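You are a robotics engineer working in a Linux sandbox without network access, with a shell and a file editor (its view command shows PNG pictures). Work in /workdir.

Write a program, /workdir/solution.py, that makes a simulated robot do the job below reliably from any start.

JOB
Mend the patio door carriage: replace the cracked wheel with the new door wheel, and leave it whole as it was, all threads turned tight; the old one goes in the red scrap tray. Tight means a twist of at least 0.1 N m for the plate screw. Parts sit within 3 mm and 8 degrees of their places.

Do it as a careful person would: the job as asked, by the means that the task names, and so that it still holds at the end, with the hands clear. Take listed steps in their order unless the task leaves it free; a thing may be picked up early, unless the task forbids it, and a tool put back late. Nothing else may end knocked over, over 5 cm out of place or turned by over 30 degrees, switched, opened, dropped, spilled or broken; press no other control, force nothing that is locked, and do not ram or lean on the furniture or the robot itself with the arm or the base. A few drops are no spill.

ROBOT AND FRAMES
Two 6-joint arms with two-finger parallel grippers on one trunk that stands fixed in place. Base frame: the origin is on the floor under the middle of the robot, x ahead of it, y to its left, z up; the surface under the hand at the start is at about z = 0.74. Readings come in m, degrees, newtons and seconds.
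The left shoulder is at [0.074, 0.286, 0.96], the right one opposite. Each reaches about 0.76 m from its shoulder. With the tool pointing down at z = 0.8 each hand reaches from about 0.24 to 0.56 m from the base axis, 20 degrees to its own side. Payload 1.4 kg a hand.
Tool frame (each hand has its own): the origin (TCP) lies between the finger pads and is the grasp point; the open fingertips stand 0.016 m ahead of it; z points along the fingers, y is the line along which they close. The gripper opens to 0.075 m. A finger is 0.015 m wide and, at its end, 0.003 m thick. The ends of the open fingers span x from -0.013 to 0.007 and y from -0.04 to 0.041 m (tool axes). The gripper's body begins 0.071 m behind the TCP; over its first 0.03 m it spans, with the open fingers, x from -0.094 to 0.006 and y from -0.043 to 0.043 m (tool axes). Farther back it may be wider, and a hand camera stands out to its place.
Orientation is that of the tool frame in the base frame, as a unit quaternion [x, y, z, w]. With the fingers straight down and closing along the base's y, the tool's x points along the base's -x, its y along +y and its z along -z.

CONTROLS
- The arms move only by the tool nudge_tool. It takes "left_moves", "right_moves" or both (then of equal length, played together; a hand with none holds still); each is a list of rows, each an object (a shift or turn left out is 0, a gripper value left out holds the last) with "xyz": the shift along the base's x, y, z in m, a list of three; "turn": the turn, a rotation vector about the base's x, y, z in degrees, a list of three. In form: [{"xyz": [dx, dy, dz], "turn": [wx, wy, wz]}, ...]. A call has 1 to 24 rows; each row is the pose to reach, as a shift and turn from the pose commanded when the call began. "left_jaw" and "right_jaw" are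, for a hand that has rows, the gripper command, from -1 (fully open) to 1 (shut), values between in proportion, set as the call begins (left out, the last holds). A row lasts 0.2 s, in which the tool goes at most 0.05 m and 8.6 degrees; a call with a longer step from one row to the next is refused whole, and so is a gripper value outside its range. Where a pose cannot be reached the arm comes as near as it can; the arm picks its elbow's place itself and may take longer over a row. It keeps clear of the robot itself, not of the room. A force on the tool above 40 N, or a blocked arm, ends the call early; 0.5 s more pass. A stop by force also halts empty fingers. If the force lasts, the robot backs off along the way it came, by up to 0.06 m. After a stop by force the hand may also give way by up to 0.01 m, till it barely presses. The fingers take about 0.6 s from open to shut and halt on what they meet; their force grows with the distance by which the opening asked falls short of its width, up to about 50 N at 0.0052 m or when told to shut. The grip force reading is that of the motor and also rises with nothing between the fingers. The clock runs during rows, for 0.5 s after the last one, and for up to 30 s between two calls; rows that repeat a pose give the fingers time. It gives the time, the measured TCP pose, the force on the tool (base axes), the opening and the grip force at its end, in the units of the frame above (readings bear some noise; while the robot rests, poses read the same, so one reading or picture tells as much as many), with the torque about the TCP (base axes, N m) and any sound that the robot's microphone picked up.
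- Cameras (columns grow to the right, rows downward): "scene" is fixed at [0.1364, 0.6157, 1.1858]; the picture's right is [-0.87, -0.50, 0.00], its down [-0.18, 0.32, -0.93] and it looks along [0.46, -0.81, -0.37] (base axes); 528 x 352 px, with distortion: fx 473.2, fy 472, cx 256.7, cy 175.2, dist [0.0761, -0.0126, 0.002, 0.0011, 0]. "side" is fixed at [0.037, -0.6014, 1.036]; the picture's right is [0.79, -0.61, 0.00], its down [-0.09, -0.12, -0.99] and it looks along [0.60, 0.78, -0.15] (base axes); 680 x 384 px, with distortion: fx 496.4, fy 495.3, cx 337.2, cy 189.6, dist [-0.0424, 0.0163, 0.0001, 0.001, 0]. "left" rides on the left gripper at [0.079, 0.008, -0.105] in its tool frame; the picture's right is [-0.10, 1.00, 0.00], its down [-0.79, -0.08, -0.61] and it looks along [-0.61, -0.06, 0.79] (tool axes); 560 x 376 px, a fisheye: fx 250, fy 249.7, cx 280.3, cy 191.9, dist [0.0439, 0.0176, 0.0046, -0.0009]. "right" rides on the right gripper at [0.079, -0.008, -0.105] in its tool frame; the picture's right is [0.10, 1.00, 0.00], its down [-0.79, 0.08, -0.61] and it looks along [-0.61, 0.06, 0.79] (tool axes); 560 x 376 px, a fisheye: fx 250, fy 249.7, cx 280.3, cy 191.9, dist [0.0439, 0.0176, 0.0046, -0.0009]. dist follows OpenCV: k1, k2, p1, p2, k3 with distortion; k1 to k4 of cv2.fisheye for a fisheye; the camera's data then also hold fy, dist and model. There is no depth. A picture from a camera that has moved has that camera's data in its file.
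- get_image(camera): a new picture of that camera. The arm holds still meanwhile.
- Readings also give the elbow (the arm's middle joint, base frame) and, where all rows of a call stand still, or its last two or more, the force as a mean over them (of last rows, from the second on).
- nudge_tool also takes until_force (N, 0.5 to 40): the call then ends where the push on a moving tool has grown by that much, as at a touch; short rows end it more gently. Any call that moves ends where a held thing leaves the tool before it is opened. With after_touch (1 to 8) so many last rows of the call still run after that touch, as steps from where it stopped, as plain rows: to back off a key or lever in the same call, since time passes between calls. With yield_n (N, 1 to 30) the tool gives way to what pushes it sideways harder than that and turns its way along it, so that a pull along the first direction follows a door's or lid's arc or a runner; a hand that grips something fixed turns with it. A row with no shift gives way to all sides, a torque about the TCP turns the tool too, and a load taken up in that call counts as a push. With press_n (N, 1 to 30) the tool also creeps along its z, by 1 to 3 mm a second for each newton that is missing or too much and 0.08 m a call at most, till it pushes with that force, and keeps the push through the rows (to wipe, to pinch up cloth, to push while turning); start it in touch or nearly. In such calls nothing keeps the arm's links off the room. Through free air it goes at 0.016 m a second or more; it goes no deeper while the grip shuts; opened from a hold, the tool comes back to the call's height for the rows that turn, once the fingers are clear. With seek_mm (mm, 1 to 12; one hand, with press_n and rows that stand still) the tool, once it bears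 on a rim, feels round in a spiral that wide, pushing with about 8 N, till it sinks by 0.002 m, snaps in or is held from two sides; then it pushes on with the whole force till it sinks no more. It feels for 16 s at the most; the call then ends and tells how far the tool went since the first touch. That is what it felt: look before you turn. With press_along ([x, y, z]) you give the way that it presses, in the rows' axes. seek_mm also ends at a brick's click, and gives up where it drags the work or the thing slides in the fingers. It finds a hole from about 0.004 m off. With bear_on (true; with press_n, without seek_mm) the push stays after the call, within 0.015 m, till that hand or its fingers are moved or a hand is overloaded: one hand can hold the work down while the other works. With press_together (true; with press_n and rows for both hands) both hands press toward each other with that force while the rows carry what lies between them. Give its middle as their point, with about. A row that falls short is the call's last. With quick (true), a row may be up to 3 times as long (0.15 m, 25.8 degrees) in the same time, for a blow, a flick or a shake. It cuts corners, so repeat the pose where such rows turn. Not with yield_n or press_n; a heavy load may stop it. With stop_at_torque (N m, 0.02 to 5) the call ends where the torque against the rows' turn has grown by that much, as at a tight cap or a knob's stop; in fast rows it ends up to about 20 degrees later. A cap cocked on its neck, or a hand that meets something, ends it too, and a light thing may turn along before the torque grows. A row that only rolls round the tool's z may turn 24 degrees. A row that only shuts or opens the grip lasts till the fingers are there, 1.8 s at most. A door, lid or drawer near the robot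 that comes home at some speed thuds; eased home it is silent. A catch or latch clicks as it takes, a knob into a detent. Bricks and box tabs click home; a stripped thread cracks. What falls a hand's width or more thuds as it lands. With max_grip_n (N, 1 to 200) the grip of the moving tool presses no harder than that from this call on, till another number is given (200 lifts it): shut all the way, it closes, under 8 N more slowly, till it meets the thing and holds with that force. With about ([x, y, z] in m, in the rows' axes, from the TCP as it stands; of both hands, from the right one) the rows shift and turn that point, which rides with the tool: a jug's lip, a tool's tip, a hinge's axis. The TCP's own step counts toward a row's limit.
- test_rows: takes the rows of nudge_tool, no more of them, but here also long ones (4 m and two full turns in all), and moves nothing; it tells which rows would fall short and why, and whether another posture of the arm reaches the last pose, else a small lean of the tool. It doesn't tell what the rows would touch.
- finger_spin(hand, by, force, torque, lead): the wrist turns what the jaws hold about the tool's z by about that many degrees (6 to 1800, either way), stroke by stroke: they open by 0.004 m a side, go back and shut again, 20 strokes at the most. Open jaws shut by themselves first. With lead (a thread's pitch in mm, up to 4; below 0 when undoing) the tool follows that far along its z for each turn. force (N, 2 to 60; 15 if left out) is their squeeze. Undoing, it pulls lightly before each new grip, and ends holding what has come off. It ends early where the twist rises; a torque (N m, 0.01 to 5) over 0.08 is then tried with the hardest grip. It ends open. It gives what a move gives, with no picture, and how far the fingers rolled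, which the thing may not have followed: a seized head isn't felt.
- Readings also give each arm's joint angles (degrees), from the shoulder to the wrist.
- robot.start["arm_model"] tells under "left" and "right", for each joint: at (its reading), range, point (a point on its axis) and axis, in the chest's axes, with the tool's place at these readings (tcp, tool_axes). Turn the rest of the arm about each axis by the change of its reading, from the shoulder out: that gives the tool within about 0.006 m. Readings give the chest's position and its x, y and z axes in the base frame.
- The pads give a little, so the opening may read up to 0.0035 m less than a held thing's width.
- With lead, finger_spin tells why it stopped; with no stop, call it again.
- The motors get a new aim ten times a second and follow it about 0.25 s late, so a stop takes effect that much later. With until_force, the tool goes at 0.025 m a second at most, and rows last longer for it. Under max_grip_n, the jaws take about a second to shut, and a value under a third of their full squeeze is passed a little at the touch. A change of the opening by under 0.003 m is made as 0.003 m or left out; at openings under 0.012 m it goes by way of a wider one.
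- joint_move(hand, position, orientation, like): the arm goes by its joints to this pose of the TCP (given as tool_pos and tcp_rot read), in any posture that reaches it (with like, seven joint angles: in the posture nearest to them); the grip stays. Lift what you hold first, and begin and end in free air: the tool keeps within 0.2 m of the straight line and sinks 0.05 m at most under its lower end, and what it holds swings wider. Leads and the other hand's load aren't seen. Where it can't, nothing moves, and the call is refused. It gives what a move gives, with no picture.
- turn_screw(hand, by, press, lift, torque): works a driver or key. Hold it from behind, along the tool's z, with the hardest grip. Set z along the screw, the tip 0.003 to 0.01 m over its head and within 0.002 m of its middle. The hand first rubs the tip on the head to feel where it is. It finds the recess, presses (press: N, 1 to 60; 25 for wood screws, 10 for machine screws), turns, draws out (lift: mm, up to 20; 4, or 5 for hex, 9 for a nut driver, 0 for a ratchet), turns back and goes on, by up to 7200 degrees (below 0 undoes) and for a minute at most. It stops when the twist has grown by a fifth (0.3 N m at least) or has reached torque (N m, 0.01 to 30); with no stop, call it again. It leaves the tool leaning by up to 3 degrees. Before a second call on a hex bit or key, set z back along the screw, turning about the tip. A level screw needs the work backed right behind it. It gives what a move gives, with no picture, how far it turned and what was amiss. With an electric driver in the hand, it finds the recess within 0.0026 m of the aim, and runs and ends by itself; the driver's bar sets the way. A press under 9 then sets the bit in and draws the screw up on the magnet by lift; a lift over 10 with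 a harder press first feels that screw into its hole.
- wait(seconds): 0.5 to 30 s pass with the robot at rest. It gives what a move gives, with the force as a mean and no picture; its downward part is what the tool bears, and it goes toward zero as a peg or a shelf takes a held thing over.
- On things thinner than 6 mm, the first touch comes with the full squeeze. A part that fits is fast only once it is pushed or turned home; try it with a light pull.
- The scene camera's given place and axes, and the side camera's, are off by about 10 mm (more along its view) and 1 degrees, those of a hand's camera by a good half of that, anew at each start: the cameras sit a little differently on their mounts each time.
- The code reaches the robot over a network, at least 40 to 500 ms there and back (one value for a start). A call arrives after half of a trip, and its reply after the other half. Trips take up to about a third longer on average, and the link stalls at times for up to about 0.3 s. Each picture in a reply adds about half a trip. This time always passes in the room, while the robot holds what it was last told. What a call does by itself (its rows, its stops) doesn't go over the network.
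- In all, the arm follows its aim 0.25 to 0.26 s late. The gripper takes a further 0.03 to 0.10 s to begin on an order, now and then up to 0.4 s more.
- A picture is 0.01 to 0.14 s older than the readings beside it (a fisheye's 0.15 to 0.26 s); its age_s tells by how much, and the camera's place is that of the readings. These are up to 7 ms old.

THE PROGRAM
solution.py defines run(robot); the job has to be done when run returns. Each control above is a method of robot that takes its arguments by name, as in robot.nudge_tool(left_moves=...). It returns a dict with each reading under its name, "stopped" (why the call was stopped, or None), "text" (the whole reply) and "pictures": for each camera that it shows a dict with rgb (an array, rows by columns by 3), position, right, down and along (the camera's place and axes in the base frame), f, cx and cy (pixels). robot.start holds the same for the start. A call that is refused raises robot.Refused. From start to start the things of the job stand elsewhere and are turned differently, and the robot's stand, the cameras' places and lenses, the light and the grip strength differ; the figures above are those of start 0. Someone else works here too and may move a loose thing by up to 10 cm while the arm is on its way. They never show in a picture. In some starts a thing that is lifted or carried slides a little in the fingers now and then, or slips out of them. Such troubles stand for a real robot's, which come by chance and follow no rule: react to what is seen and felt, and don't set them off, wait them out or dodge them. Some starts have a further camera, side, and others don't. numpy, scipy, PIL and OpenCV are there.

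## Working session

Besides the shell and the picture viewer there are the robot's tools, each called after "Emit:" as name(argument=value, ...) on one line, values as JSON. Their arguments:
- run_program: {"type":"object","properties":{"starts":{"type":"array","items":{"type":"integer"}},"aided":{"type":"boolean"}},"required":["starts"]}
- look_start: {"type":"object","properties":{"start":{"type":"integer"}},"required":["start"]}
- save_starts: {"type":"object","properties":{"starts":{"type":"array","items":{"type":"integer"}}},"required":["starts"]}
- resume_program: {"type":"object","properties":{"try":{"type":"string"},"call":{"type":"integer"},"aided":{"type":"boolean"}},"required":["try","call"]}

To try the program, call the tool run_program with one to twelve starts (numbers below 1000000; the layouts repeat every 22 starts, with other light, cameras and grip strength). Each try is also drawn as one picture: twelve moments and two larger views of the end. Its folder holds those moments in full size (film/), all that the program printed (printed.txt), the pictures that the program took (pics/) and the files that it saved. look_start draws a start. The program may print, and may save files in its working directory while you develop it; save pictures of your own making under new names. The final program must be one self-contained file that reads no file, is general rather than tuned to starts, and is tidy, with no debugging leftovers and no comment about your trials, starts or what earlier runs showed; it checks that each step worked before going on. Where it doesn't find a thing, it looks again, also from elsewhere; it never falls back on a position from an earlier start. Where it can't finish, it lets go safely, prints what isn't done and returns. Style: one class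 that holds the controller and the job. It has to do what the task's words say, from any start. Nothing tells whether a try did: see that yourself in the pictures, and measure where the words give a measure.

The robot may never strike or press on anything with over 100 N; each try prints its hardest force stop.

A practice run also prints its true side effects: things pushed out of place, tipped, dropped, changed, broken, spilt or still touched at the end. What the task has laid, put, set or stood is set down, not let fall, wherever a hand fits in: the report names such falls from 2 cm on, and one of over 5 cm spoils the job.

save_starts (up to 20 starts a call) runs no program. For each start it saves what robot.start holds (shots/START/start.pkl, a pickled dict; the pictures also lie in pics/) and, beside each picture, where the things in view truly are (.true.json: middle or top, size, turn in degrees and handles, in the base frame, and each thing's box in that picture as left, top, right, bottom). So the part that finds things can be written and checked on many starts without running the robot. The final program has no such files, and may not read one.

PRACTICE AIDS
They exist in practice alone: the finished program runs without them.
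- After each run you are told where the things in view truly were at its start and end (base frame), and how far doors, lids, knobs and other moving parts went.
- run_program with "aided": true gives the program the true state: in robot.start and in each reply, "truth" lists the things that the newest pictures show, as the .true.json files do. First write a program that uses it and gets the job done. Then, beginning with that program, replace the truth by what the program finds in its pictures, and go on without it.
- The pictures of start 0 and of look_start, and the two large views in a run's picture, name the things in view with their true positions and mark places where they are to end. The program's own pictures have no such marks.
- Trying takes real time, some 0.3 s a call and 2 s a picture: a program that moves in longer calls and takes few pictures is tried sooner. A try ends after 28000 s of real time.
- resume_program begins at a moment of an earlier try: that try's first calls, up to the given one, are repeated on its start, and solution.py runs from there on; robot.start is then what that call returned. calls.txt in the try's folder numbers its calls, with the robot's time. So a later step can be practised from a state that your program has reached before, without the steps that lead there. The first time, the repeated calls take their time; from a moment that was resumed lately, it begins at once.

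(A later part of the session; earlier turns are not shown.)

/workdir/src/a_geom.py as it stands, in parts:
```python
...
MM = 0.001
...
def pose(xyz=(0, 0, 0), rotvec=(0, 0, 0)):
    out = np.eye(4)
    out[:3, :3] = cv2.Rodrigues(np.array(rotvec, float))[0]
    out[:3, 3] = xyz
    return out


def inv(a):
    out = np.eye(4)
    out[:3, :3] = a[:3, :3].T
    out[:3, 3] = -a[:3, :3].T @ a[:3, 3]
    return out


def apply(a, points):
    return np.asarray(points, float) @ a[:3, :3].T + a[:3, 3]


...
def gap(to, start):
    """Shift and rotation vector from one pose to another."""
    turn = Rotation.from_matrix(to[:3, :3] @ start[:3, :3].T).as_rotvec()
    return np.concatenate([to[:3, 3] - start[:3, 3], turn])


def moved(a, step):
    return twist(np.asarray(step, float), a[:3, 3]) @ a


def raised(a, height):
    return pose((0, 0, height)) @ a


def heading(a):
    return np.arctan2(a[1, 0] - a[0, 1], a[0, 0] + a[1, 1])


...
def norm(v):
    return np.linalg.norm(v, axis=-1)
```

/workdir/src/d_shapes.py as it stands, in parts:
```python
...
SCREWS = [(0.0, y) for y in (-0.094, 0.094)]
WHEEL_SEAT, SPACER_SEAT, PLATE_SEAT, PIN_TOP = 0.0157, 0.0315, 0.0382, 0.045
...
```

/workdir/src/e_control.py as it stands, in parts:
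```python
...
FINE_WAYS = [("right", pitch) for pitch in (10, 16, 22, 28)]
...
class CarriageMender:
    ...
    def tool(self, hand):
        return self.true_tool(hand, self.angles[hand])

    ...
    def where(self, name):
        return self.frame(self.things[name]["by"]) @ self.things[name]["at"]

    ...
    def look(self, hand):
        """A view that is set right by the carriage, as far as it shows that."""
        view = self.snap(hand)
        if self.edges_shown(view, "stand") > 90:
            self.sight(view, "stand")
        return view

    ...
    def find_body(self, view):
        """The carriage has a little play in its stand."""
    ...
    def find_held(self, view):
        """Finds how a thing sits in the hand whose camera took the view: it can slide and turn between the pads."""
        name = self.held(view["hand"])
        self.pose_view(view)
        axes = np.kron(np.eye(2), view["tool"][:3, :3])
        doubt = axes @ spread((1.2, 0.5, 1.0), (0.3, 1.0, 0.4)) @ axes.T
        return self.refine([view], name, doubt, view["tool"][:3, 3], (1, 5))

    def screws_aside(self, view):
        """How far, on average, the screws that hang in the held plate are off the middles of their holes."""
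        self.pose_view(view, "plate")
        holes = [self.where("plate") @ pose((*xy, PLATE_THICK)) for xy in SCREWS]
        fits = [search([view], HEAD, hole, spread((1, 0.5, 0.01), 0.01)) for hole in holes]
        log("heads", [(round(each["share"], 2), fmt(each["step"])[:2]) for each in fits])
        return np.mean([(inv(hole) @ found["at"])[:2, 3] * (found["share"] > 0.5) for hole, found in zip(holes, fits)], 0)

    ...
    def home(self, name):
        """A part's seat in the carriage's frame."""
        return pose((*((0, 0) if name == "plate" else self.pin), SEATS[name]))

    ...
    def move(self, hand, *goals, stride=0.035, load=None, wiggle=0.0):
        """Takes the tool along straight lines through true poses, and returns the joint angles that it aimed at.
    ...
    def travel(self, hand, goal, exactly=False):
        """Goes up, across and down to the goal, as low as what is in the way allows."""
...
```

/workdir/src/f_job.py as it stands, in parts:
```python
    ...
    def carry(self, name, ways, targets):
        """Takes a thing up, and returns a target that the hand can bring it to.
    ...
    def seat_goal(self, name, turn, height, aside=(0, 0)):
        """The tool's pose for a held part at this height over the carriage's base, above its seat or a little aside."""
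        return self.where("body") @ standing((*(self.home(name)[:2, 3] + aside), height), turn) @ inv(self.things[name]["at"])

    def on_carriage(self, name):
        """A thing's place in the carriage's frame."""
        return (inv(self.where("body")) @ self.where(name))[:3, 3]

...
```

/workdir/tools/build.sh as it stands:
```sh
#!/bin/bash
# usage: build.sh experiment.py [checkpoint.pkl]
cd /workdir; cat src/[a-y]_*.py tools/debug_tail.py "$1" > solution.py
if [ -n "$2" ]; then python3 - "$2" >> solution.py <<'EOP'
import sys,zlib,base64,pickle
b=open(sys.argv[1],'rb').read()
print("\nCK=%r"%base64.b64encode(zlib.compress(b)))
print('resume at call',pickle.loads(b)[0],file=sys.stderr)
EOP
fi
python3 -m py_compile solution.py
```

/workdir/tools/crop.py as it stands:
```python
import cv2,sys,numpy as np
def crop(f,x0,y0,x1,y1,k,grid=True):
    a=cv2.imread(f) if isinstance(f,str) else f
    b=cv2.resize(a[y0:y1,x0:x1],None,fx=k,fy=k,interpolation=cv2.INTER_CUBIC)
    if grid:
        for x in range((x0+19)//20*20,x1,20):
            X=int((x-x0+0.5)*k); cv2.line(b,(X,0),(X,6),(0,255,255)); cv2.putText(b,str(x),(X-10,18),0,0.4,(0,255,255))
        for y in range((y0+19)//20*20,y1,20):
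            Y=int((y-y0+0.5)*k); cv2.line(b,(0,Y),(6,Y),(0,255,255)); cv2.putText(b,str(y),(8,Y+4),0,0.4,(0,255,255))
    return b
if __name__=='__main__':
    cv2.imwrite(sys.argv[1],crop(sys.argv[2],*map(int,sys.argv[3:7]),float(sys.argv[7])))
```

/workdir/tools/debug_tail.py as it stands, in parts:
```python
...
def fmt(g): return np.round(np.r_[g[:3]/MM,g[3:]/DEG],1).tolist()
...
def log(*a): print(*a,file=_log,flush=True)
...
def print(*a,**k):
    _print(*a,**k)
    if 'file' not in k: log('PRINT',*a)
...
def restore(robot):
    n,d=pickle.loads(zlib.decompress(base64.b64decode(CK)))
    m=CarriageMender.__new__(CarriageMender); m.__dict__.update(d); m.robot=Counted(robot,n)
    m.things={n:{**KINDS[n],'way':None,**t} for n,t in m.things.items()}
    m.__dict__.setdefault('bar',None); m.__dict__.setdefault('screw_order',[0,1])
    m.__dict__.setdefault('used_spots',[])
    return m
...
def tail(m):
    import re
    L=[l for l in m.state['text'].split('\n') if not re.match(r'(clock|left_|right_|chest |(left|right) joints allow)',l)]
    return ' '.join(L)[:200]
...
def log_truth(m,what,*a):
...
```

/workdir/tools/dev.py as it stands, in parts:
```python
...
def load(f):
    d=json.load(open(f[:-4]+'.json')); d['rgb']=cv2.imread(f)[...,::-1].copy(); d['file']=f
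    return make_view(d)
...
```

View /tmp/m.png

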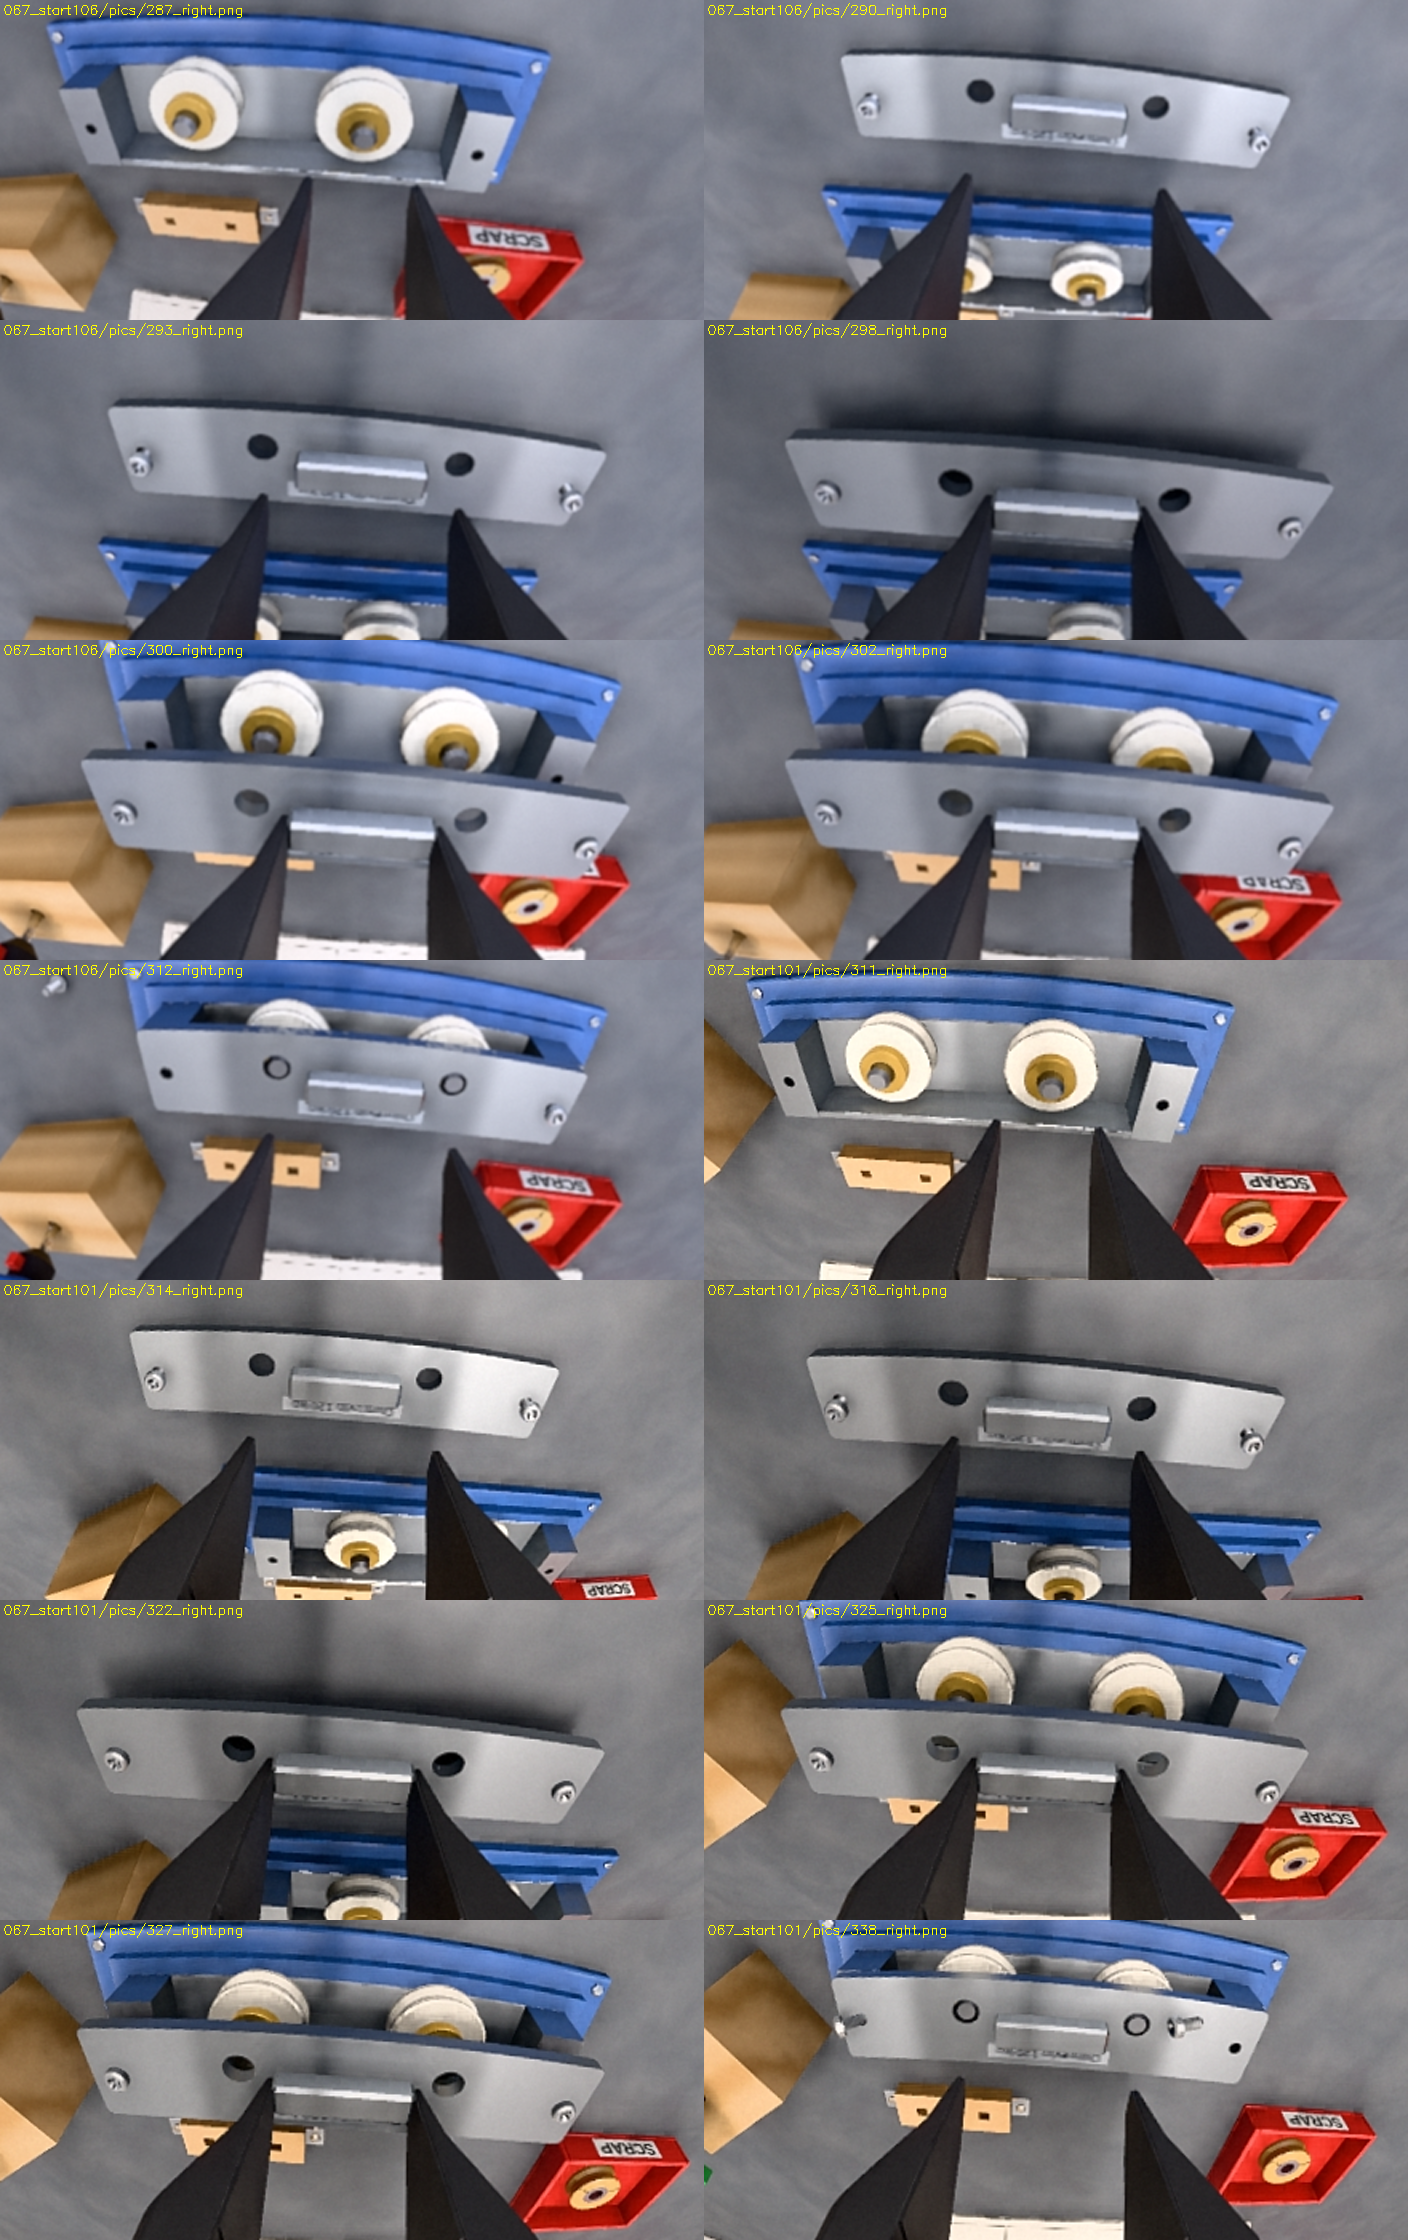

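```bash
cd /workdir && ls exp/ && grep -l "def creep" -r runs/*/solution.py exp/* | head; f=$(grep -l "def creep" runs/*/solution.py | tail -1); [ -n "$f" ] && sed -n '/def creep/,/^    def [a-z_]*(self.*[^p]/p' $f | head -40; grep -h -A1 ">> off the screw" runs/066_start5[5-8]/log.txt | grep "  T" | grep -o "e screw [^|]*" | sort | uniq -c
```

```text
cyc_head.py
drop_head.py
e1.py
e10.py
e11.py
e12.py
e13.py
e14.py
e15.py
e16.py
e17.py
e18.py
e19.py
e2.py
e20.py
e21.py
e22.py
e23.py
e24.py
e25.py
e26.py
e27.py
e28.py
e29.py
e3.py
e30.py
e31.py
e32.py
e33.py
e34.py
e4.py
e5.py
e6.py
e7.py
e8.py
e9.py
full.py
runs/024_start0/solution.py
runs/055_start40/solution.py
runs/056_start40/solution.py
runs/057_start40/solution.py
    def creep(self, hand, goals):
        """Follows goals that lie close together, making up for each joint's lag on the way, till something holds it up."""
        bias = self.bias[hand]
        try:
            for goal in goals:
                angles = self.move(hand, goal, stride=0.003)
                log_truth(self, "   creep", fmt(gap(self.tool(hand), goal)))
                if gap(self.tool(hand), goal)[2] > 4 * MM:
                    break
                self.bias[hand] = self.bias[hand] + 0.8 * (angles - self.angles[hand])
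        finally:
            self.bias[hand] = bias

    def clearance(self, hand, goal, width, but=None):
      1 e screw [-1, 94, 46] 0 
      6 e screw [0, -94, 42] 0 
     10 e screw [0, -94, 46] 0 
     10 e screw [0, 94, 42] 0 
      5 e screw [0, 94, 46] 0 
```

```bash
cd /workdir && for s in 55 56 64; do echo "== $s"; awk '/##### 9/{f=1} /##### 10/{f=0} f' runs/066_start$s/log.txt | grep  "play\|align\|>> " | tail -22 | cut -c1-150; done; cat src/c_arm.py
```

```text
== 55
      play 284 right 19 [1.2, -0.9, 1.7, 0.1, -0.3, -0.2] [-0.8, -0.2, -1.6] 0.0518   
   align [ 2.4 -1.  11.8]
      play 286 right 13 [1.6, -0.3, 2.1, -0.0, -0.3, -0.1] [-0.6, 0.5, -2.9] 0.0518   
   align [ 1.7 -0.3  1.9]
   align [ 2.  -0.6  8.6]
      play 288 right 13 [-0.6, -0.5, -2.2, -0.0, 0.0, 0.1] [1.0, 1.6, -2.1] 0.0518   
   align [-0.6 -0.5 -2.1]
      play 289 right 13 [-0.1, -0.5, 0.2, -0.1, 0.1, -0.0] [-0.2, -0.2, -2.5] 0.0518   
   align [-0.1 -0.5  0.3]
>> over the pin  plate@[-0.9, -0.8, 50.3] 
      play 290 right 6 [0.5, 0.5, 1.2, 0.1, -0.1, 0.1] [0.5, 1.3, 0.2] 0.0518   
>> seeking  plate@[-0.3, 0.2, 39.4] 
      play 291 right 2 [-0.6, 0.3, 1.0, -0.0, -0.0, 0.1] [-1.4, -1.5, -0.9] 0.0518   
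>> pushed [-1.4, -1.5, -0.9]  plate@[-0.6, 0.3, 39.2] 
      play 292 right 14 [-0.2, -1.1, 0.8, -0.1, 0.0, -0.1] [-3.4, -2.0, -0.8] 0.0518   
>> pushed [-3.4, -2.0, -0.8]  plate@[-0.2, -1.2, 39.0] 
      play 293 right 16 [-0.2, -0.5, 0.4, -0.1, 0.0, -0.1] [-1.7, -1.1, 3.4] 0.0518   
>> pushed [-1.7, -1.1, 3.4]  plate@[-0.2, -0.6, 38.6] 
      play 294 right 2 [0.1, -0.7, 0.9, -0.1, 0.1, -0.1] [0.1, 0.0, 0.3] 0.0518   
      play 295 right 3 [0.2, -0.6, 0.7, -0.1, 0.0, -0.1] [0.8, 0.1, -0.6] 0.0627  {'max_grip_n': 200, 'right_jaw': -0.6800000000000002} 
      play 296 right 10 [-0.3, -0.5, -5.6, -0.3, 0.5, -0.1] [1.0, -0.4, -1.2] 0.0627   
>> seated plate [-0.4, -0.1, 0.7, -0.1, -0.2, -0.1]  
== 56
      play 282 right 13 [0.5, -0.2, -0.4, 0.2, -0.2, -0.2] [-0.3, -0.9, -2.3] 0.0517   
   align [ 0.5 -0.1 -0.5]
   align [ 0.5 -0.2  6.1]
      play 284 right 13 [1.0, 0.2, -0.6, -0.1, -0.2, -0.1] [0.6, 0.5, -2.4] 0.0517   
   align [ 1.   0.1 -0.6]
      play 285 right 13 [0.1, 0.6, 0.6, 0.1, 0.0, 0.0] [-0.1, 0.8, -2.3] 0.0517   
   align [0.1 0.6 0.6]
>> over the pin  plate@[-0.8, 0.1, 50.6] 
      play 286 right 6 [0.2, 0.1, 1.8, 0.3, -0.2, -0.1] [-0.3, 0.7, 0.0] 0.0517   
>> seeking  plate@[-0.7, -0.3, 40.0] 
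      play 287 right 2 [-0.8, -0.4, 1.8, 0.3, -0.2, -0.1] [0.4, 0.6, -0.5] 0.0517   
>> pushed [0.4, 0.6, -0.5]  plate@[-0.7, -0.3, 40.0] 
      play 288 right 14 [-0.8, -0.2, 1.0, -0.1, 0.1, -0.1] [-0.9, -1.0, -0.3] 0.0517   
>> pushed [-0.9, -1.0, -0.3]  plate@[-0.8, -0.2, 39.2] 
      play 289 right 16 [-0.7, 0.1, 1.0, -0.2, 0.0, 0.0] [1.3, 1.7, 4.8] 0.0517   
>> pushed [1.3, 1.7, 4.8]  plate@[-0.8, -0.0, 39.2] 
      play 290 right 19 [-0.9, -0.2, 0.7, -0.1, -0.1, 0.0] [-0.8, -0.2, 9.3] 0.0517   
>> pushed [-0.8, -0.2, 9.3]  plate@[-1.0, -0.3, 38.8] 
      play 291 right 3 [-0.9, 0.1, 1.0, -0.2, 0.0, 0.0] [1.7, 0.3, 1.1] 0.0517   
      play 292 right 3 [-1.0, -0.0, 0.5, -0.1, -0.1, 0.0] [1.1, 1.7, 0.5] 0.0626  {'max_grip_n': 200, 'right_jaw': -0.6800000000000002} 
      play 293 right 10 [-1.5, -0.2, -4.3, -0.3, 0.3, 0.0] [0.0, -0.8, -1.0] 0.0626   
>> seated plate [-0.2, 0.0, 0.4, -0.2, -0.2, -0.2]  
== 64
      play 653 left 24 [0.7, -0.0, 6.2, -0.3, -0.0, 0.4] [-0.1, 0.0, 0.3] 0.075   
      play 654 left 1 [0.6, 0.1, 6.2, -0.3, -0.0, 0.4] [0.8, -1.1, -0.4] 0.075   
>> watched  driver@[65.7, -268.7, 87.9] 
   align [-0.5 -1.5 10.9]
      play 657 right 13 [0.1, -0.4, 3.0, 0.1, -0.3, -0.0] [-1.2, 0.0, -3.1] 0.0417   
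   align [ 1.  -0.1  2.9]
      play 658 right 13 [-0.4, 0.3, 0.1, -0.0, 0.0, 0.0] [-0.5, 0.3, -3.7] 0.0417   
   align [-0.5  0.2  0.1]
>> watched  driver@[66.0, -267.0, 78.5] 
   align [-0.3  0.2  1.5]
      play 661 right 7 [-0.2, -0.3, 4.8, -0.1, -0.0, -0.3] [-0.1, 0.0, -3.0] 0.0417   
>> watched  driver@[67.0, -267.4, 60.0] 
      play 664 left 24 [0.4, -2.0, -0.6, -0.1, 0.4, 0.2] [0.5, 0.0, -0.6] 0.075   
      play 665 left 1 [0.4, -2.1, -0.7, -0.1, 0.4, 0.2] [0.6, -0.2, -0.7] 0.075   
      play 666 right 7 [0.0, 0.1, 4.4, -0.0, -0.1, -0.3] [0.9, -0.8, -2.1] 0.0417   
      play 667 right 2 [-0.2, -0.5, -0.9, -0.1, 0.1, -0.0] [0.5, -0.3, -0.8] 0.0417   
      play 668 right 3 [0.3, -0.4, -1.2, -0.1, -0.1, -0.0] [0.8, 1.0, 0.2] 0.0747  {'max_grip_n': 200, 'right_jaw': -1.0} 
      play 669 right 3 [4.9, -0.3, 0.4, -0.1, -0.5, -0.1] [0.6, -0.2, -0.3] 0.0747   
      play 670 right 3 [4.9, -0.4, 0.3, -0.1, -0.5, -0.2] [0.8, -0.4, 0.3] 0.0747  {'max_grip_n': 200, 'right_jaw': -1.0} 
      play 671 right 17 [1.7, 0.1, 0.6, -0.2, -0.3, 0.2] [0.2, 0.3, -0.4] 0.0747   
>> stowed -1  
      play 673 right 12 [2.7, -0.2, 2.1, -0.1, -0.4, 0.0] [0.4, -0.8, 0.3] 0.0747   

# ---------------------------------------------------------------- arms

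BENT = 36 * DEG  # with a straighter elbow an arm is unsteady


def make_arm(start, hand):
    """The chain of an arm's six joints, in the base frame, from the robot's own description."""
    model = start["arm_model"][hand]
    chest = pose(start["chest position"])
    chest[:3, :3] = np.array(start["chest axes"]).T
    used = [k for k, axis in enumerate(model["axis"]) if any(axis)]
    tool = pose(model["tcp"], Rotation.from_matrix(np.array(model["tool_axes"]).T).as_rotvec())
    return {"points": apply(chest, model["point"])[used], "axes": unit(np.array(model["axis"])[used] @ chest[:3, :3].T),
            "home": np.radians(model["at"])[used], "range": np.radians(model["range"])[used], "tool": chest @ tool,
            "used": used}


def forward(arm, angles):
    """The tool's pose at these joint angles, its Jacobian, and a point on each joint's axis."""
    carry, axes, points = np.eye(4), [], []
    for point, axis, turn in zip(arm["points"], arm["axes"], angles - arm["home"]):
        axes.append(carry[:3, :3] @ axis)
        points.append(apply(carry, point))
        carry = carry @ twist(np.concatenate([np.zeros(3), axis * turn]), point)
    tool, axes, points = carry @ arm["tool"], np.array(axes), np.array(points)
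    return tool, np.hstack([np.cross(axes, tool[:3, 3] - points), axes]).T, points


def solve(arm, goal, near=None, least_bend=BENT - 8 * DEG):
    """Joint angles for a tool pose, or for the nearest one."""
    angles = arm["home"].copy() if near is None else near
    low, high = arm["range"].T.copy()
    low[2] = least_bend
    weights = np.array([1, 1, 1, 0.15, 0.15, 0.15])
    for _ in range(25 if near is None else 8):
        tool, jacobian, _ = forward(arm, angles)
        error, jacobian = gap(goal, tool) * weights, jacobian * weights[:, None]
        for _ in range(2):
            change = np.linalg.solve(jacobian.T @ jacobian + 1e-6 * np.eye(6), jacobian.T @ error)
            jacobian = jacobian * ~((angles <= low) & (change < 0) | (angles >= high) & (change > 0))
        if norm(change) < 1e-5:
            break
        angles = (angles + change * min(1.0, 0.5 / np.abs(change).max())).clip(low, high)
    return angles


def joint_room(arm, angles):
    """The least room in degrees that a joint has left. The arm keeps off the trunk and keeps its elbow bent."""
    low, high = arm["range"].T.copy()
    low[2], high[0], high[2] = BENT, 66 * DEG, 148 * DEG
    return (np.minimum(angles - low, high - angles) * (1, 1, 0.5, 1, 1, 1)).min() / DEG
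```

```bash
cd /workdir && cat > solution.py <<'EOF'
def run(robot):
    def show(r):
        for t in r.get('truth', []):
            if t['name'] in ('plate screw', 'side plate', 'carriage body'):
                print({k: v for k, v in t.items() if k in ('name', 'centre', 'tilt', 'yaw', 'turn')})
    show(robot.start)
    print(robot.start['truth'][0], robot.start['right_tool_pos'])
EOF
grep -n "get_image" runs/067_start101/calls.txt | awk -F'[: ]' '$2>268 && $2<305' | tr '\n' ' '; echo; sed -n '278,298p' runs/067_start101/calls.txt | paste - - -; python3 -c "
import json
for n in ('325','327','338'): print({k:v for k,v in json.load(open('runs/067_start101/pics/%s_right.json'%n)).items() if k in('position','age_s','clock','call')})"
```

```text
269:269 653.7 s get_image 271:271 658.5 s get_image 277:277 671.6 s get_image 279:279 677.3 s get_image 281:281 681.9 s get_image 292:292 712.1 s get_image 296:296 722.7 s get_image 298:298 728.3 s get_image 304:304 746.8 s get_image 
278 676.9 s nudge_tool	279 677.3 s get_image	280 681.5 s nudge_tool
281 681.9 s get_image	282 686.1 s nudge_tool	283 689.6 s nudge_tool
284 691.7 s nudge_tool	285 693.0 s nudge_tool	286 696.7 s nudge_tool
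287 700.9 s nudge_tool	288 705.6 s nudge_tool	289 707.1 s nudge_tool
290 708.8 s nudge_tool	291 711.7 s nudge_tool	292 712.1 s get_image
293 714.4 s nudge_tool	294 720.6 s nudge_tool	295 722.3 s nudge_tool
296 722.7 s get_image	297 727.9 s nudge_tool	298 728.3 s get_image
{'position': [0.3948, -0.1102, 0.9215], 'age_s': 0.178}
{'position': [0.3927, -0.1099, 0.9112], 'age_s': 0.188}
{'position': [0.3943, -0.1098, 0.941], 'age_s': 0.177}
```

Emit:
resume_program(try="runs/067_start106", call=264, aided=true)

```text
start 106: the program ran to its end; ended at 557 s after 0 calls; force stops 0; side effects: bog cover is still touched; picture: runs/068_start106/film.png
truly, at the start (base frame, m): door wheel middle [0.374, -0.301, 0.748], turned 32.0 degrees; door wheel middle [0.484, -0.19, 0.764], turned -90.0 degrees; side plate middle [0.49, -0.15, 0.788], turned -90.0 degrees; plate screw middle [0.49, -0.056, 0.782], turned -90.0 degrees; plate screw middle [0.49, -0.244, 0.782], turned -90.0 degrees; cracked wheel middle [0.484, -0.11, 0.764], turned -90.0 degrees; red scrap tray top [0.621, -0.002, 0.744], turned -3.0 degrees; carriage body middle [0.49, -0.15, 0.767], turned -90.0 degrees; electric cross screwdriver middle [0.597, -0.351, 0.899], turned -83.0 degrees; way bar (green end pushed in: it drives in; red: o middle [0.593, -0.352, 0.848], slid to 0.005 (shut -0.005, open 0.005); electric cross screwdriver shaft middle [0.598, -0.351, 0.795], turned to -0.0 degrees (shut 0.0, open 360.0); tool block middle [0.598, -0.351, 0.775], turned -83.0 degrees; scrap tray middle [0.621, -0.002, 0.754], turned -93.0 degrees
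truly, at the end (base frame, m): door wheel middle [0.484, -0.11, 0.764], turned 40.0 degrees; spacer ring middle [0.484, -0.111, 0.775], turned -89.0 degrees; door wheel middle [0.484, -0.19, 0.764], turned -90.0 degrees; spacer ring middle [0.484, -0.19, 0.775], turned -90.0 degrees; side plate middle [0.489, -0.15, 0.798], turned -90.0 degrees; plate screw middle [0.49, -0.055, 0.792], turned -83.0 degrees; plate screw middle [0.49, -0.243, 0.792], turned -37.0 degrees; cracked wheel middle [0.621, -0.004, 0.752], turned -73.0 degrees; red scrap tray top [0.621, -0.002, 0.744], turned -3.0 degrees; carriage body middle [0.49, -0.15, 0.767], turned -90.0 degrees; scrap tray middle [0.621, -0.002, 0.754], turned -93.0 degrees; electric cross screwdriver shaft middle [0.599, -0.352, 0.795], turned to 10155.0 degrees (shut 0.0, open 360.0); tool block middle [0.599, -0.351, 0.775], turned -82.0 degrees; way bar (green end pushed in: it drives in; red: o middle [0.605, -0.351, 0.848], slid to -0.005 (shut -0.005, open 0.005); electric cross screwdriver middle [0.601, -0.352, 0.899], turned -83.0 degrees; leaflet middle [0.806, -0.099, 0.873], turned -92.0 degrees
truly, parts that move: way bar (green end pushed in: it drives in; red: o slides from -5 (shut) to 5 (open) mm: 5 at the start, -5 to 5 on the way, -5 at the end; electric cross screwdriver shaft turns from 0 (shut) to 360 (open) degrees: -0 at the start, -0 to 10155 on the way, 10155 at the end
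{'name': 'side plate', 'centre': [0.489, -0.15, 0.798], 'yaw': -90.0, 'tilt': 0}
{'name': 'plate screw', 'centre': [0.49, -0.055, 0.792], 'yaw': -83.0, 'tilt': 0}
{'name': 'plate screw', 'centre': [0.49, -0.243, 0.792], 'yaw': -37.0, 'tilt': 0}
{'name': 'carriage body', 'centre': [0.49, -0.15, 0.767], 'yaw': -90.0, 'tilt': 0}
{'name': 'door wheel', 'centre': [0.484, -0.11, 0.764], 'size': [0.044, 0.042, 0.016], 'yaw': 40.0, 'tilt': 0, 'foot_top_z': [0.756, 0.772]} [0.49, -0.1403, 0.8258]
```

```bash
cd /workdir && cat > exp/e35.py <<'EOF'
def screws(m):
    o=m.body_truth
    S=sorted([np.round((np.array(t['centre'])-o)/MM).astype(int).tolist()+[t.get('tilt')] for t in m.robot.truth if t['name']=='plate screw'],key=lambda s:-s[1])
    P=[np.round((np.array(t['centre'])-o)/MM).astype(int).tolist()+[t.get('tilt')] for t in m.robot.truth if t['name']=='side plate']
    return P,S
def T(m,tag):
    log('TT',tag,m.robot.n,np.round(m.on_carriage('plate')/MM,1),*screws(m),tail(m))
def bad(m):
    P,S=screws(m)
    return len(S)<2 or any(np.hypot(s[0]-P[0][0],abs(s[1]-P[0][1])-94)>3.2 or s[3]>10 for s in S)
HANG=0.0475
def tips(m,aside):
    return (apply(inv(m.where('body'))@m.where('plate'),[(*xy,0) for xy in SCREWS])[:,:2]+aside-SCREWS)/MM
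def over_threads(m,turn):
    aim=m.seat_goal('plate',turn,HANG)
    for k in range(8):
        m.move('right',pose(APPROACH)@aim,raised(aim,0.007),aim,stride=0.004)
        view=m.look('right'); m.find_body(view); m.find_held(view); aside=m.screws_aside(view)
        goal=m.seat_goal('plate',turn,HANG,-aside); miss=gap(goal,m.tool('right'))
        T(m,'try %s %s'%(np.round(tips(m,aside),1).tolist(),fmt(miss)))
        if norm(tips(m,aside)).max()<0.5 and abs(miss[2])<1.5*MM: break
        aim=moved(aim,miss)
    return aim,aside
def run(robot):
    m=restore(robot); name='plate'; weight=2.7; rng=np.random.default_rng(SEED); n=0
    turn = heading(m.carry(name, FINE_WAYS, [m.where("body") @ m.home(name)])) - heading(m.where("body"))
    try:
        for k in range(COUNT):
            m.travel("right", m.seat_goal(name, turn, PIN_TOP + 0.022,rng.normal(size=2)*3*MM), exactly=True)
            view = m.look("right"); m.find_body(view); m.find_held(view); log_truth(m,'hover')
            aim,aside=over_threads(m,turn)
            if FINE:
                for d in (2,4,6,8):
                    m.move('right',raised(aim,-d*MM),stride=0.004); T(m,'down %s'%np.round(tips(m,aside),1).tolist())
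            m.move('right',raised(aim,PLATE_SEAT-HANG),stride=0.004,load=weight); T(m,'down %s'%np.round(tips(m,aside),1).tolist())
            if bad(m): log('SUM BAD at',k); break
            n+=screws(m)[0][0][2]<52
            m.move("right", raised(aim,0.012), stride=0.004, load=weight+1); m.load['right']=weight
            if bad(m): T(m,'SUM BAD going up'); break
    except Exception: print(traceback.format_exc()[-600:])
    log('SUM good descents',n)
APPROACH=(0.0,0.005,0.013); SEED=1; COUNT=4; FINE=True
EOF
tools/build.sh exp/e35.py runs/066_start64/ck_09.pkl
```

```text
resume at call 283
```

Emit:
resume_program(try="runs/066_start64", call=283, aided=true)

```text
start 64: the program ran to its end; ended at 729 s after 58 calls; force stops 0; side effects: bog cover is still touched; picture: runs/069_start64/film.png
truly, at the start (base frame, m): door wheel middle [0.513, 0.181, 0.748], turned -84.0 degrees; door wheel middle [0.484, -0.04, 0.764], turned -90.0 degrees; side plate middle [0.49, 0.0, 0.788], turned -90.0 degrees; plate screw middle [0.49, 0.094, 0.782], turned -90.0 degrees; plate screw middle [0.49, -0.094, 0.782], turned -90.0 degrees; cracked wheel middle [0.484, 0.04, 0.764], turned -90.0 degrees; red scrap tray top [0.606, 0.066, 0.744], turned 90.0 degrees; electric cross screwdriver middle [0.558, -0.268, 0.899], turned -81.0 degrees; carriage body middle [0.49, 0.0, 0.767], turned -90.0 degrees; way bar (green end pushed in: it drives in; red: o middle [0.553, -0.268, 0.848], slid to 0.005 (shut -0.005, open 0.005); electric cross screwdriver shaft middle [0.558, -0.268, 0.795], turned to -0.0 degrees (shut 0.0, open 360.0); tool block middle [0.559, -0.268, 0.775], turned -81.0 degrees; scrap tray middle [0.606, 0.066,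 0.754], turned 0.0 degrees
truly, at the end (base frame, m): door wheel middle [0.484, 0.04, 0.764], turned -146.0 degrees; spacer ring middle [0.483, 0.039, 0.775], turned -91.0 degrees; door wheel middle [0.484, -0.04, 0.764], turned -90.0 degrees; spacer ring middle [0.484, -0.04, 0.775], turned -90.0 degrees; side plate middle [0.49, 0.0, 0.791], turned -90.0 degrees; plate screw middle [0.495, 0.098, 0.787], turned -176.0 degrees; plate screw middle [0.49, -0.094, 0.786], turned 29.0 degrees; cracked wheel middle [0.608, 0.064, 0.752], turned -143.0 degrees; red scrap tray top [0.606, 0.066, 0.744], turned 90.0 degrees; carriage body middle [0.49, 0.0, 0.767], turned -90.0 degrees; scrap tray middle [0.606, 0.066, 0.754], turned 0.0 degrees; electric cross screwdriver shaft middle [0.558, -0.267, 0.795], turned to 10196.3 degrees (shut 0.0, open 360.0); tool block middle [0.558, -0.268, 0.775], turned -81.0 degrees; way bar (green end pushed in: it drives in; red: o middle [0.564, -0.266, 0.848], slid to -0.005 (shut -0.005, open 0.005); electric cross screwdriver middle [0.56, -0.266, 0.899], turned -81.0 degrees; leaflet middle [0.794, -0.073, 0.873], turned -91.0 degrees
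truly, parts that move: way bar (green end pushed in: it drives in; red: o slides from -5 (shut) to 5 (open) mm: 5 at the start, -5 to 5 on the way, -5 at the end; electric cross screwdriver shaft turns from 0 (shut) to 360 (open) degrees: -0 at the start, -0 to 10196.3 on the way, 10196.3 at the end
```

```bash
cd /workdir; grep "^TT\|SUM\|Trace\|Error" $(ls -d runs/* | tail -1)/log.txt | cut -c1-190
```

```text
TT try [[0.2, 2.0], [-0.0, 2.0]] [-0.2, -1.9, -1.9, -0.3, -0.2, -0.1] 298 [-0.5  1.8 49.4] [[0, 2, 58, 0]] [[1, 97, 53, 0], [1, -91, 52, 0]] 
TT try [[-0.3, -0.3], [-0.5, -0.3]] [0.3, 0.2, 1.8, 0.2, -0.1, -0.1] 300 [-0.9 -0.6 45.7] [[-1, -1, 55, 0]] [[0, 94, 48, 0], [1, -94, 49, 0]] 
TT try [[0.6, 0.5], [1.3, 0.5]] [-0.8, -0.5, -0.5, -0.1, 0.2, 0.2] 302 [ 0.3  0.3 48. ] [[0, 0, 57, 0]] [[2, 95, 51, 0], [1, -93, 51, 0]] 
TT try [[0.2, -0.3], [0.6, -0.3]] [-0.3, 0.4, -1.8, -0.1, 0.2, 0.1] 304 [-0.2 -0.6 49.3] [[0, -1, 59, 0]] [[1, 94, 53, 0], [1, -94, 52, 0]] 
TT try [[0.0, -0.3], [0.5, -0.3]] [-0.2, 0.3, 0.1, 0.0, 0.0, 0.1] 306 [-0.3 -0.6 47.4] [[0, -1, 56, 0]] [[1, 94, 50, 0], [1, -94, 51, 0]] 
TT try [[1.1, -0.3], [0.3, -0.3]] [-0.7, 0.3, -0.9, 0.1, 0.1, -0.2] 308 [ 0.2 -0.6 48.4] [[1, -1, 57, 0]] [[1, 94, 51, 0], [2, -94, 51, 0]] 
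TT try [[-0.5, -0.6], [0.2, -0.6]] [0.1, 0.6, 2.3, 0.1, -0.0, 0.2] 310 [-0.7 -0.9 45.2] [[0, -1, 54, 0]] [[1, 94, 48, 0], [1, -94, 48, 0]] 
TT try [[0.3, -0.7], [-0.8, -0.7]] [0.2, 0.7, -1.1, 0.0, -0.3, -0.3] 312 [-0.8 -0.9 48.6] [[-1, -1, 58, 0]] [[0, 94, 51, 0], [1, -94, 52, 0]] 
TT down [[-1.0, 1.2], [-1.1, 1.2]] 313 [-1.6  0.9 43.5] [[0, -1, 53, 0]] [[0, 94, 47, 0], [0, -94, 47, 0]] 
TT down [[-1.5, 0.6], [-1.7, 0.6]] 314 [-2.2  0.4 40.2] [[-1, -1, 50, 0]] [[0, 94, 46, 0], [0, -94, 46, 0]] 
TT down [[-1.1, 0.9], [-1.3, 0.9]] 315 [-1.7  0.6 40. ] [[0, -1, 50, 0]] [[0, 94, 46, 0], [0, -94, 46, 0]] 
TT down [[-0.3, 1.1], [-0.5, 1.1]] 316 [-1.   0.8 40. ] [[0, 0, 49, 0]] [[0, 94, 46, 0], [0, -94, 46, 0]] 
TT down [[-0.6, 1.4], [-0.8, 1.4]] 317 [-1.3  1.1 38.7] [[0, 0, 48, 0]] [[0, 94, 46, 0], [0, -94, 46, 0]] 
TT try [[-1.3, 0.8], [-1.0, 0.8]] [1.1, -0.8, 0.8, -0.0, -0.2, 0.1] 322 [-1.4  0.4 46.7] [[-1, 0, 56, 0]] [[-1, 95, 50, 0], [-1, -93, 50, 0]] 
TT try [[0.2, 1.4], [0.3, 1.4]] [-0.3, -1.4, -1.1, -0.1, -0.3, 0.0] 324 [-0.   1.1 48.6] [[0, 1, 58, 0]] [[0, 95, 52, 0], [0, -93, 51, 0]] 
TT try [[0.2, -0.4], [0.0, -0.4]] [-0.2, 0.4, 1.6, 0.1, -0.1, -0.0] 326 [-0.2 -0.8 45.9] [[0, -1, 55, 0]] [[0, 93, 49, 0], [0, -95, 49, 0]] 
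TT try [[0.3, -1.0], [0.6, -1.0]] [-0.2, 0.9, -2.1, 0.1, 0.4, 0.1] 328 [ 0.2 -1.3 49.6] [[0, -2, 59, 0]] [[0, 93, 52, 0], [0, -95, 53, 0]] 
TT try [[2.5, 0.2], [2.6, 0.2]] [-2.4, -0.2, -2.8, 0.1, 0.4, 0.0] 330 [ 2.3 -0.2 50.3] [[2, 0, 59, 0]] [[2, 94, 53, 0], [3, -94, 53, 0]] 
TT try [[-0.8, -0.8], [-0.3, -0.8]] [0.6, 0.7, 3.3, 0.1, 0.0, 0.1] 332 [-1.1 -1.3 44.2] [[-1, -2, 53, 0]] [[-1, 93, 47, 0], [0, -95, 47, 0]] 
TT try [[0.6, 0.4], [0.0, 0.4]] [-0.3, -0.4, -2.5, -0.1, 0.1, -0.2] 334 [-0.2  0.1 50. ] [[0, 0, 59, 0]] [[0, 95, 53, 0], [1, -93, 53, 0]] 
TT try [[-1.1, -0.4], [-1.6, -0.4]] [1.2, 0.3, 0.6, 0.1, -0.3, -0.1] 336 [-2.  -0.9 46.9] [[-2, -1, 56, 0]] [[-2, 94, 50, 0], [-1, -94, 50, 0]] 
TT down [[0.3, 0.3], [-0.0, 0.3]] 337 [-0.6 -0.2 46.6] [[0, 0, 56, 0]] [[0, 95, 50, 0], [1, -93, 50, 0]] 
TT down [[0.6, 0.8], [0.3, 0.8]] 338 [-0.3  0.3 46.2] [[0, 0, 56, 0]] [[0, 95, 50, 0], [1, -93, 49, 0]] 
TT down [[0.6, 0.4], [0.5, 0.4]] 339 [-0.1 -0.2 43.1] [[0, 0, 52, 1]] [[1, 95, 47, 1], [0, -94, 46, 0]] 
TT down [[0.6, 0.2], [0.5, 0.2]] 340 [-0.1 -0.4 41.3] [[0, 0, 51, 1]] [[5, 98, 47, 2], [0, -94, 46, 0]] 
TT down [[0.5, 0.7], [0.3, 0.7]] 341 [-0.3  0.1 41.4] [[0, 0, 51, 1]] [[5, 98, 47, 1], [0, -94, 46, 0]] 
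SUM BAD at 1
SUM good descents 1
```

```bash
cd /workdir && cat > tools/seat2.py <<'EOF'
import glob,re,sys,ast
import numpy as np
from collections import Counter
rows=[]
for f in sorted(glob.glob('runs/0[2-9]*/log.txt')):
    L=open(f).read().split('\n'); on=False; over=None; n=0
    for i,l in enumerate(L):
        if l.startswith('#####'): on='fit the plate' in l
        if on and re.match(r'>> (over the pin|seeking|seated)',l) and i+1<len(L) and L[i+1].startswith('      T'):
            s=[(ast.literal_eval(a),int(b)) for a,b in re.findall(r'e screw (\[[^]]*\]) (\d+)',L[i+1])]
            p=re.findall(r'e plate (\[[^]]*\])',L[i+1])
            if 'over' in l: over=s; n=0; P=p
            elif 'seeking' in l: n+=1
            else:
                bad=[np.hypot(a[0],abs(a[1])-94)>1.5 or t>8 for a,t in s]
                off=[(a[0],a[1]-int(np.sign(a[1]))*94) for a,t in over]
                print(f[5:-8],P,off,n,'BAD %s'%s if any(bad) or len(s)<2 else '')
EOF
python3 tools/seat2.py > /tmp/s.txt; wc -l /tmp/s.txt; cut -d_ -f1 /tmp/s.txt | uniq -c | tr '\n' ' '; echo; grep BAD /tmp/s.txt; grep -v BAD /tmp/s.txt | grep -o "([-0-9]*, [-0-9]*)" | sort | uniq -c | sort -rn | tr '\n' ' '
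```

```text
63 /tmp/s.txt
      1 024       1 025       3 026       3 028       9 031       3 034       9 039      11 058      13 060      10 066 
024_start0 ['[1, -1, 60]'] [(2, 0), (2, 0)] 0 BAD [([4, 97, 47], 1), ([0, -94, 46], 0)]
025_start0 ['[0, -1, 57]'] [(1, 0), (1, 0)] 2 BAD [([3, 97, 47], 0), ([0, -94, 46], 0)]
026_start2 ['[1, -1, 58]'] [(2, 0), (2, 0)] 2 BAD [([5, 97, 47], 0), ([0, -94, 46], 0)]
031_start11 ['[0, 0, 57]'] [(1, 1), (1, 1)] 2 BAD [([4, 97, 47], 0), ([0, -94, 46], 0)]
031_start16 ['[1, -1, 58]'] [(2, 0), (2, 0)] 1 BAD [([4, 99, 47], 1), ([0, -94, 46], 0)]
031_start7 ['[0, 0, 58]'] [(1, 0), (2, 0)] 2 BAD [([0, 94, 46], 0), ([12, -90, 47], 0)]
034_start4 ['[0, 0, 61]'] [(0, 1), (0, 1)] 2 BAD [([5, 98, 47], 1), ([0, -94, 46], 0)]
039_start28 ['[0, 0, 58]'] [(1, 1), (1, 1)] 1 BAD [([0, 94, 46], 0), ([-7, -100, 50], 74)]
039_start30 ['[0, 0, 60]'] [(1, 0), (1, 0)] 4 BAD [([1, 95, 46], 24), ([0, -94, 46], 0)]
039_start40 ['[0, -1, 59]'] [(0, -1), (0, -1)] 2 BAD [([-7, 91, 47], 0), ([0, -94, 46], 0)]
039_start41 ['[1, -1, 59]'] [(2, -1), (1, 0)] 2 BAD [([10, 97, 47], 3), ([0, -94, 46], 0)]
058_start47 ['[1, 0, 60]'] [(2, 2), (2, 2)] 3 BAD [([8, 97, 48], 7), ([5, -91, 47], 1)]
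060_start47 ['[0, -2, 60]'] [(1, -2), (0, -2)] 1 BAD [([8, 90, 47], 3), ([0, -94, 46], 0)]
066_start64 ['[0, -2, 57]'] [(2, -1), (1, -1)] 1 BAD [([4, 89, 49], 65), ([0, -94, 46], 0)]
     20 (1, 1)      17 (0, 0)      13 (1, 0)       7 (2, 1)       6 (2, 0)       6 (1, -1)       6 (0, 1)       6 (0, -1)       4 (1, 2)       3 (-1, -2)       3 (-1, -1)       2 (2, -1)       2 (0, -2)       1 (2, 2)       1 (0, 2)       1 (-1, 0) 
```

```bash
cd /workdir && grep -il "magnet" exp/* *.md notes* 2>/dev/null; grep -l "turn_screw(hand" runs/*/solution.py | head; ls runs | head -30 | tr '\n' ' '; python3 - <<'EOF'
import sys; sys.path.insert(0,'tools')
from crop import crop
import cv2,glob
fs=sorted(glob.glob('runs/067_start106/film/*'))
print(fs)
EOF
```

```text
runs/014_start0/solution.py
003_start0 004_start0 005_start0 006_start0 007_start8 008_start0 009_start0 010_start0 011_start0 012_start0 013_start0 014_start0 015_start0 016_start0 017_start0 018_start0 019_start0 020_start0 021_start0 022_start0 023_start0 024_start0 025_start0 026_start1 026_start2 026_start3 026_start4 026_start5 026_start6 027_start17 ['runs/067_start106/film/00_0s.png', 'runs/067_start106/film/01_56s.png', 'runs/067_start106/film/02_101s.png', 'runs/067_start106/film/03_148s.png', 'runs/067_start106/film/04_209s.png', 'runs/067_start106/film/05_293s.png', 'runs/067_start106/film/06_403s.png', 'runs/067_start106/film/07_557s.png', 'runs/067_start106/film/08_771s.png', 'runs/067_start106/film/09_908s.png', 'runs/067_start106/film/10_1063s.png', 'runs/067_start106/film/11_1209s.png']
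```

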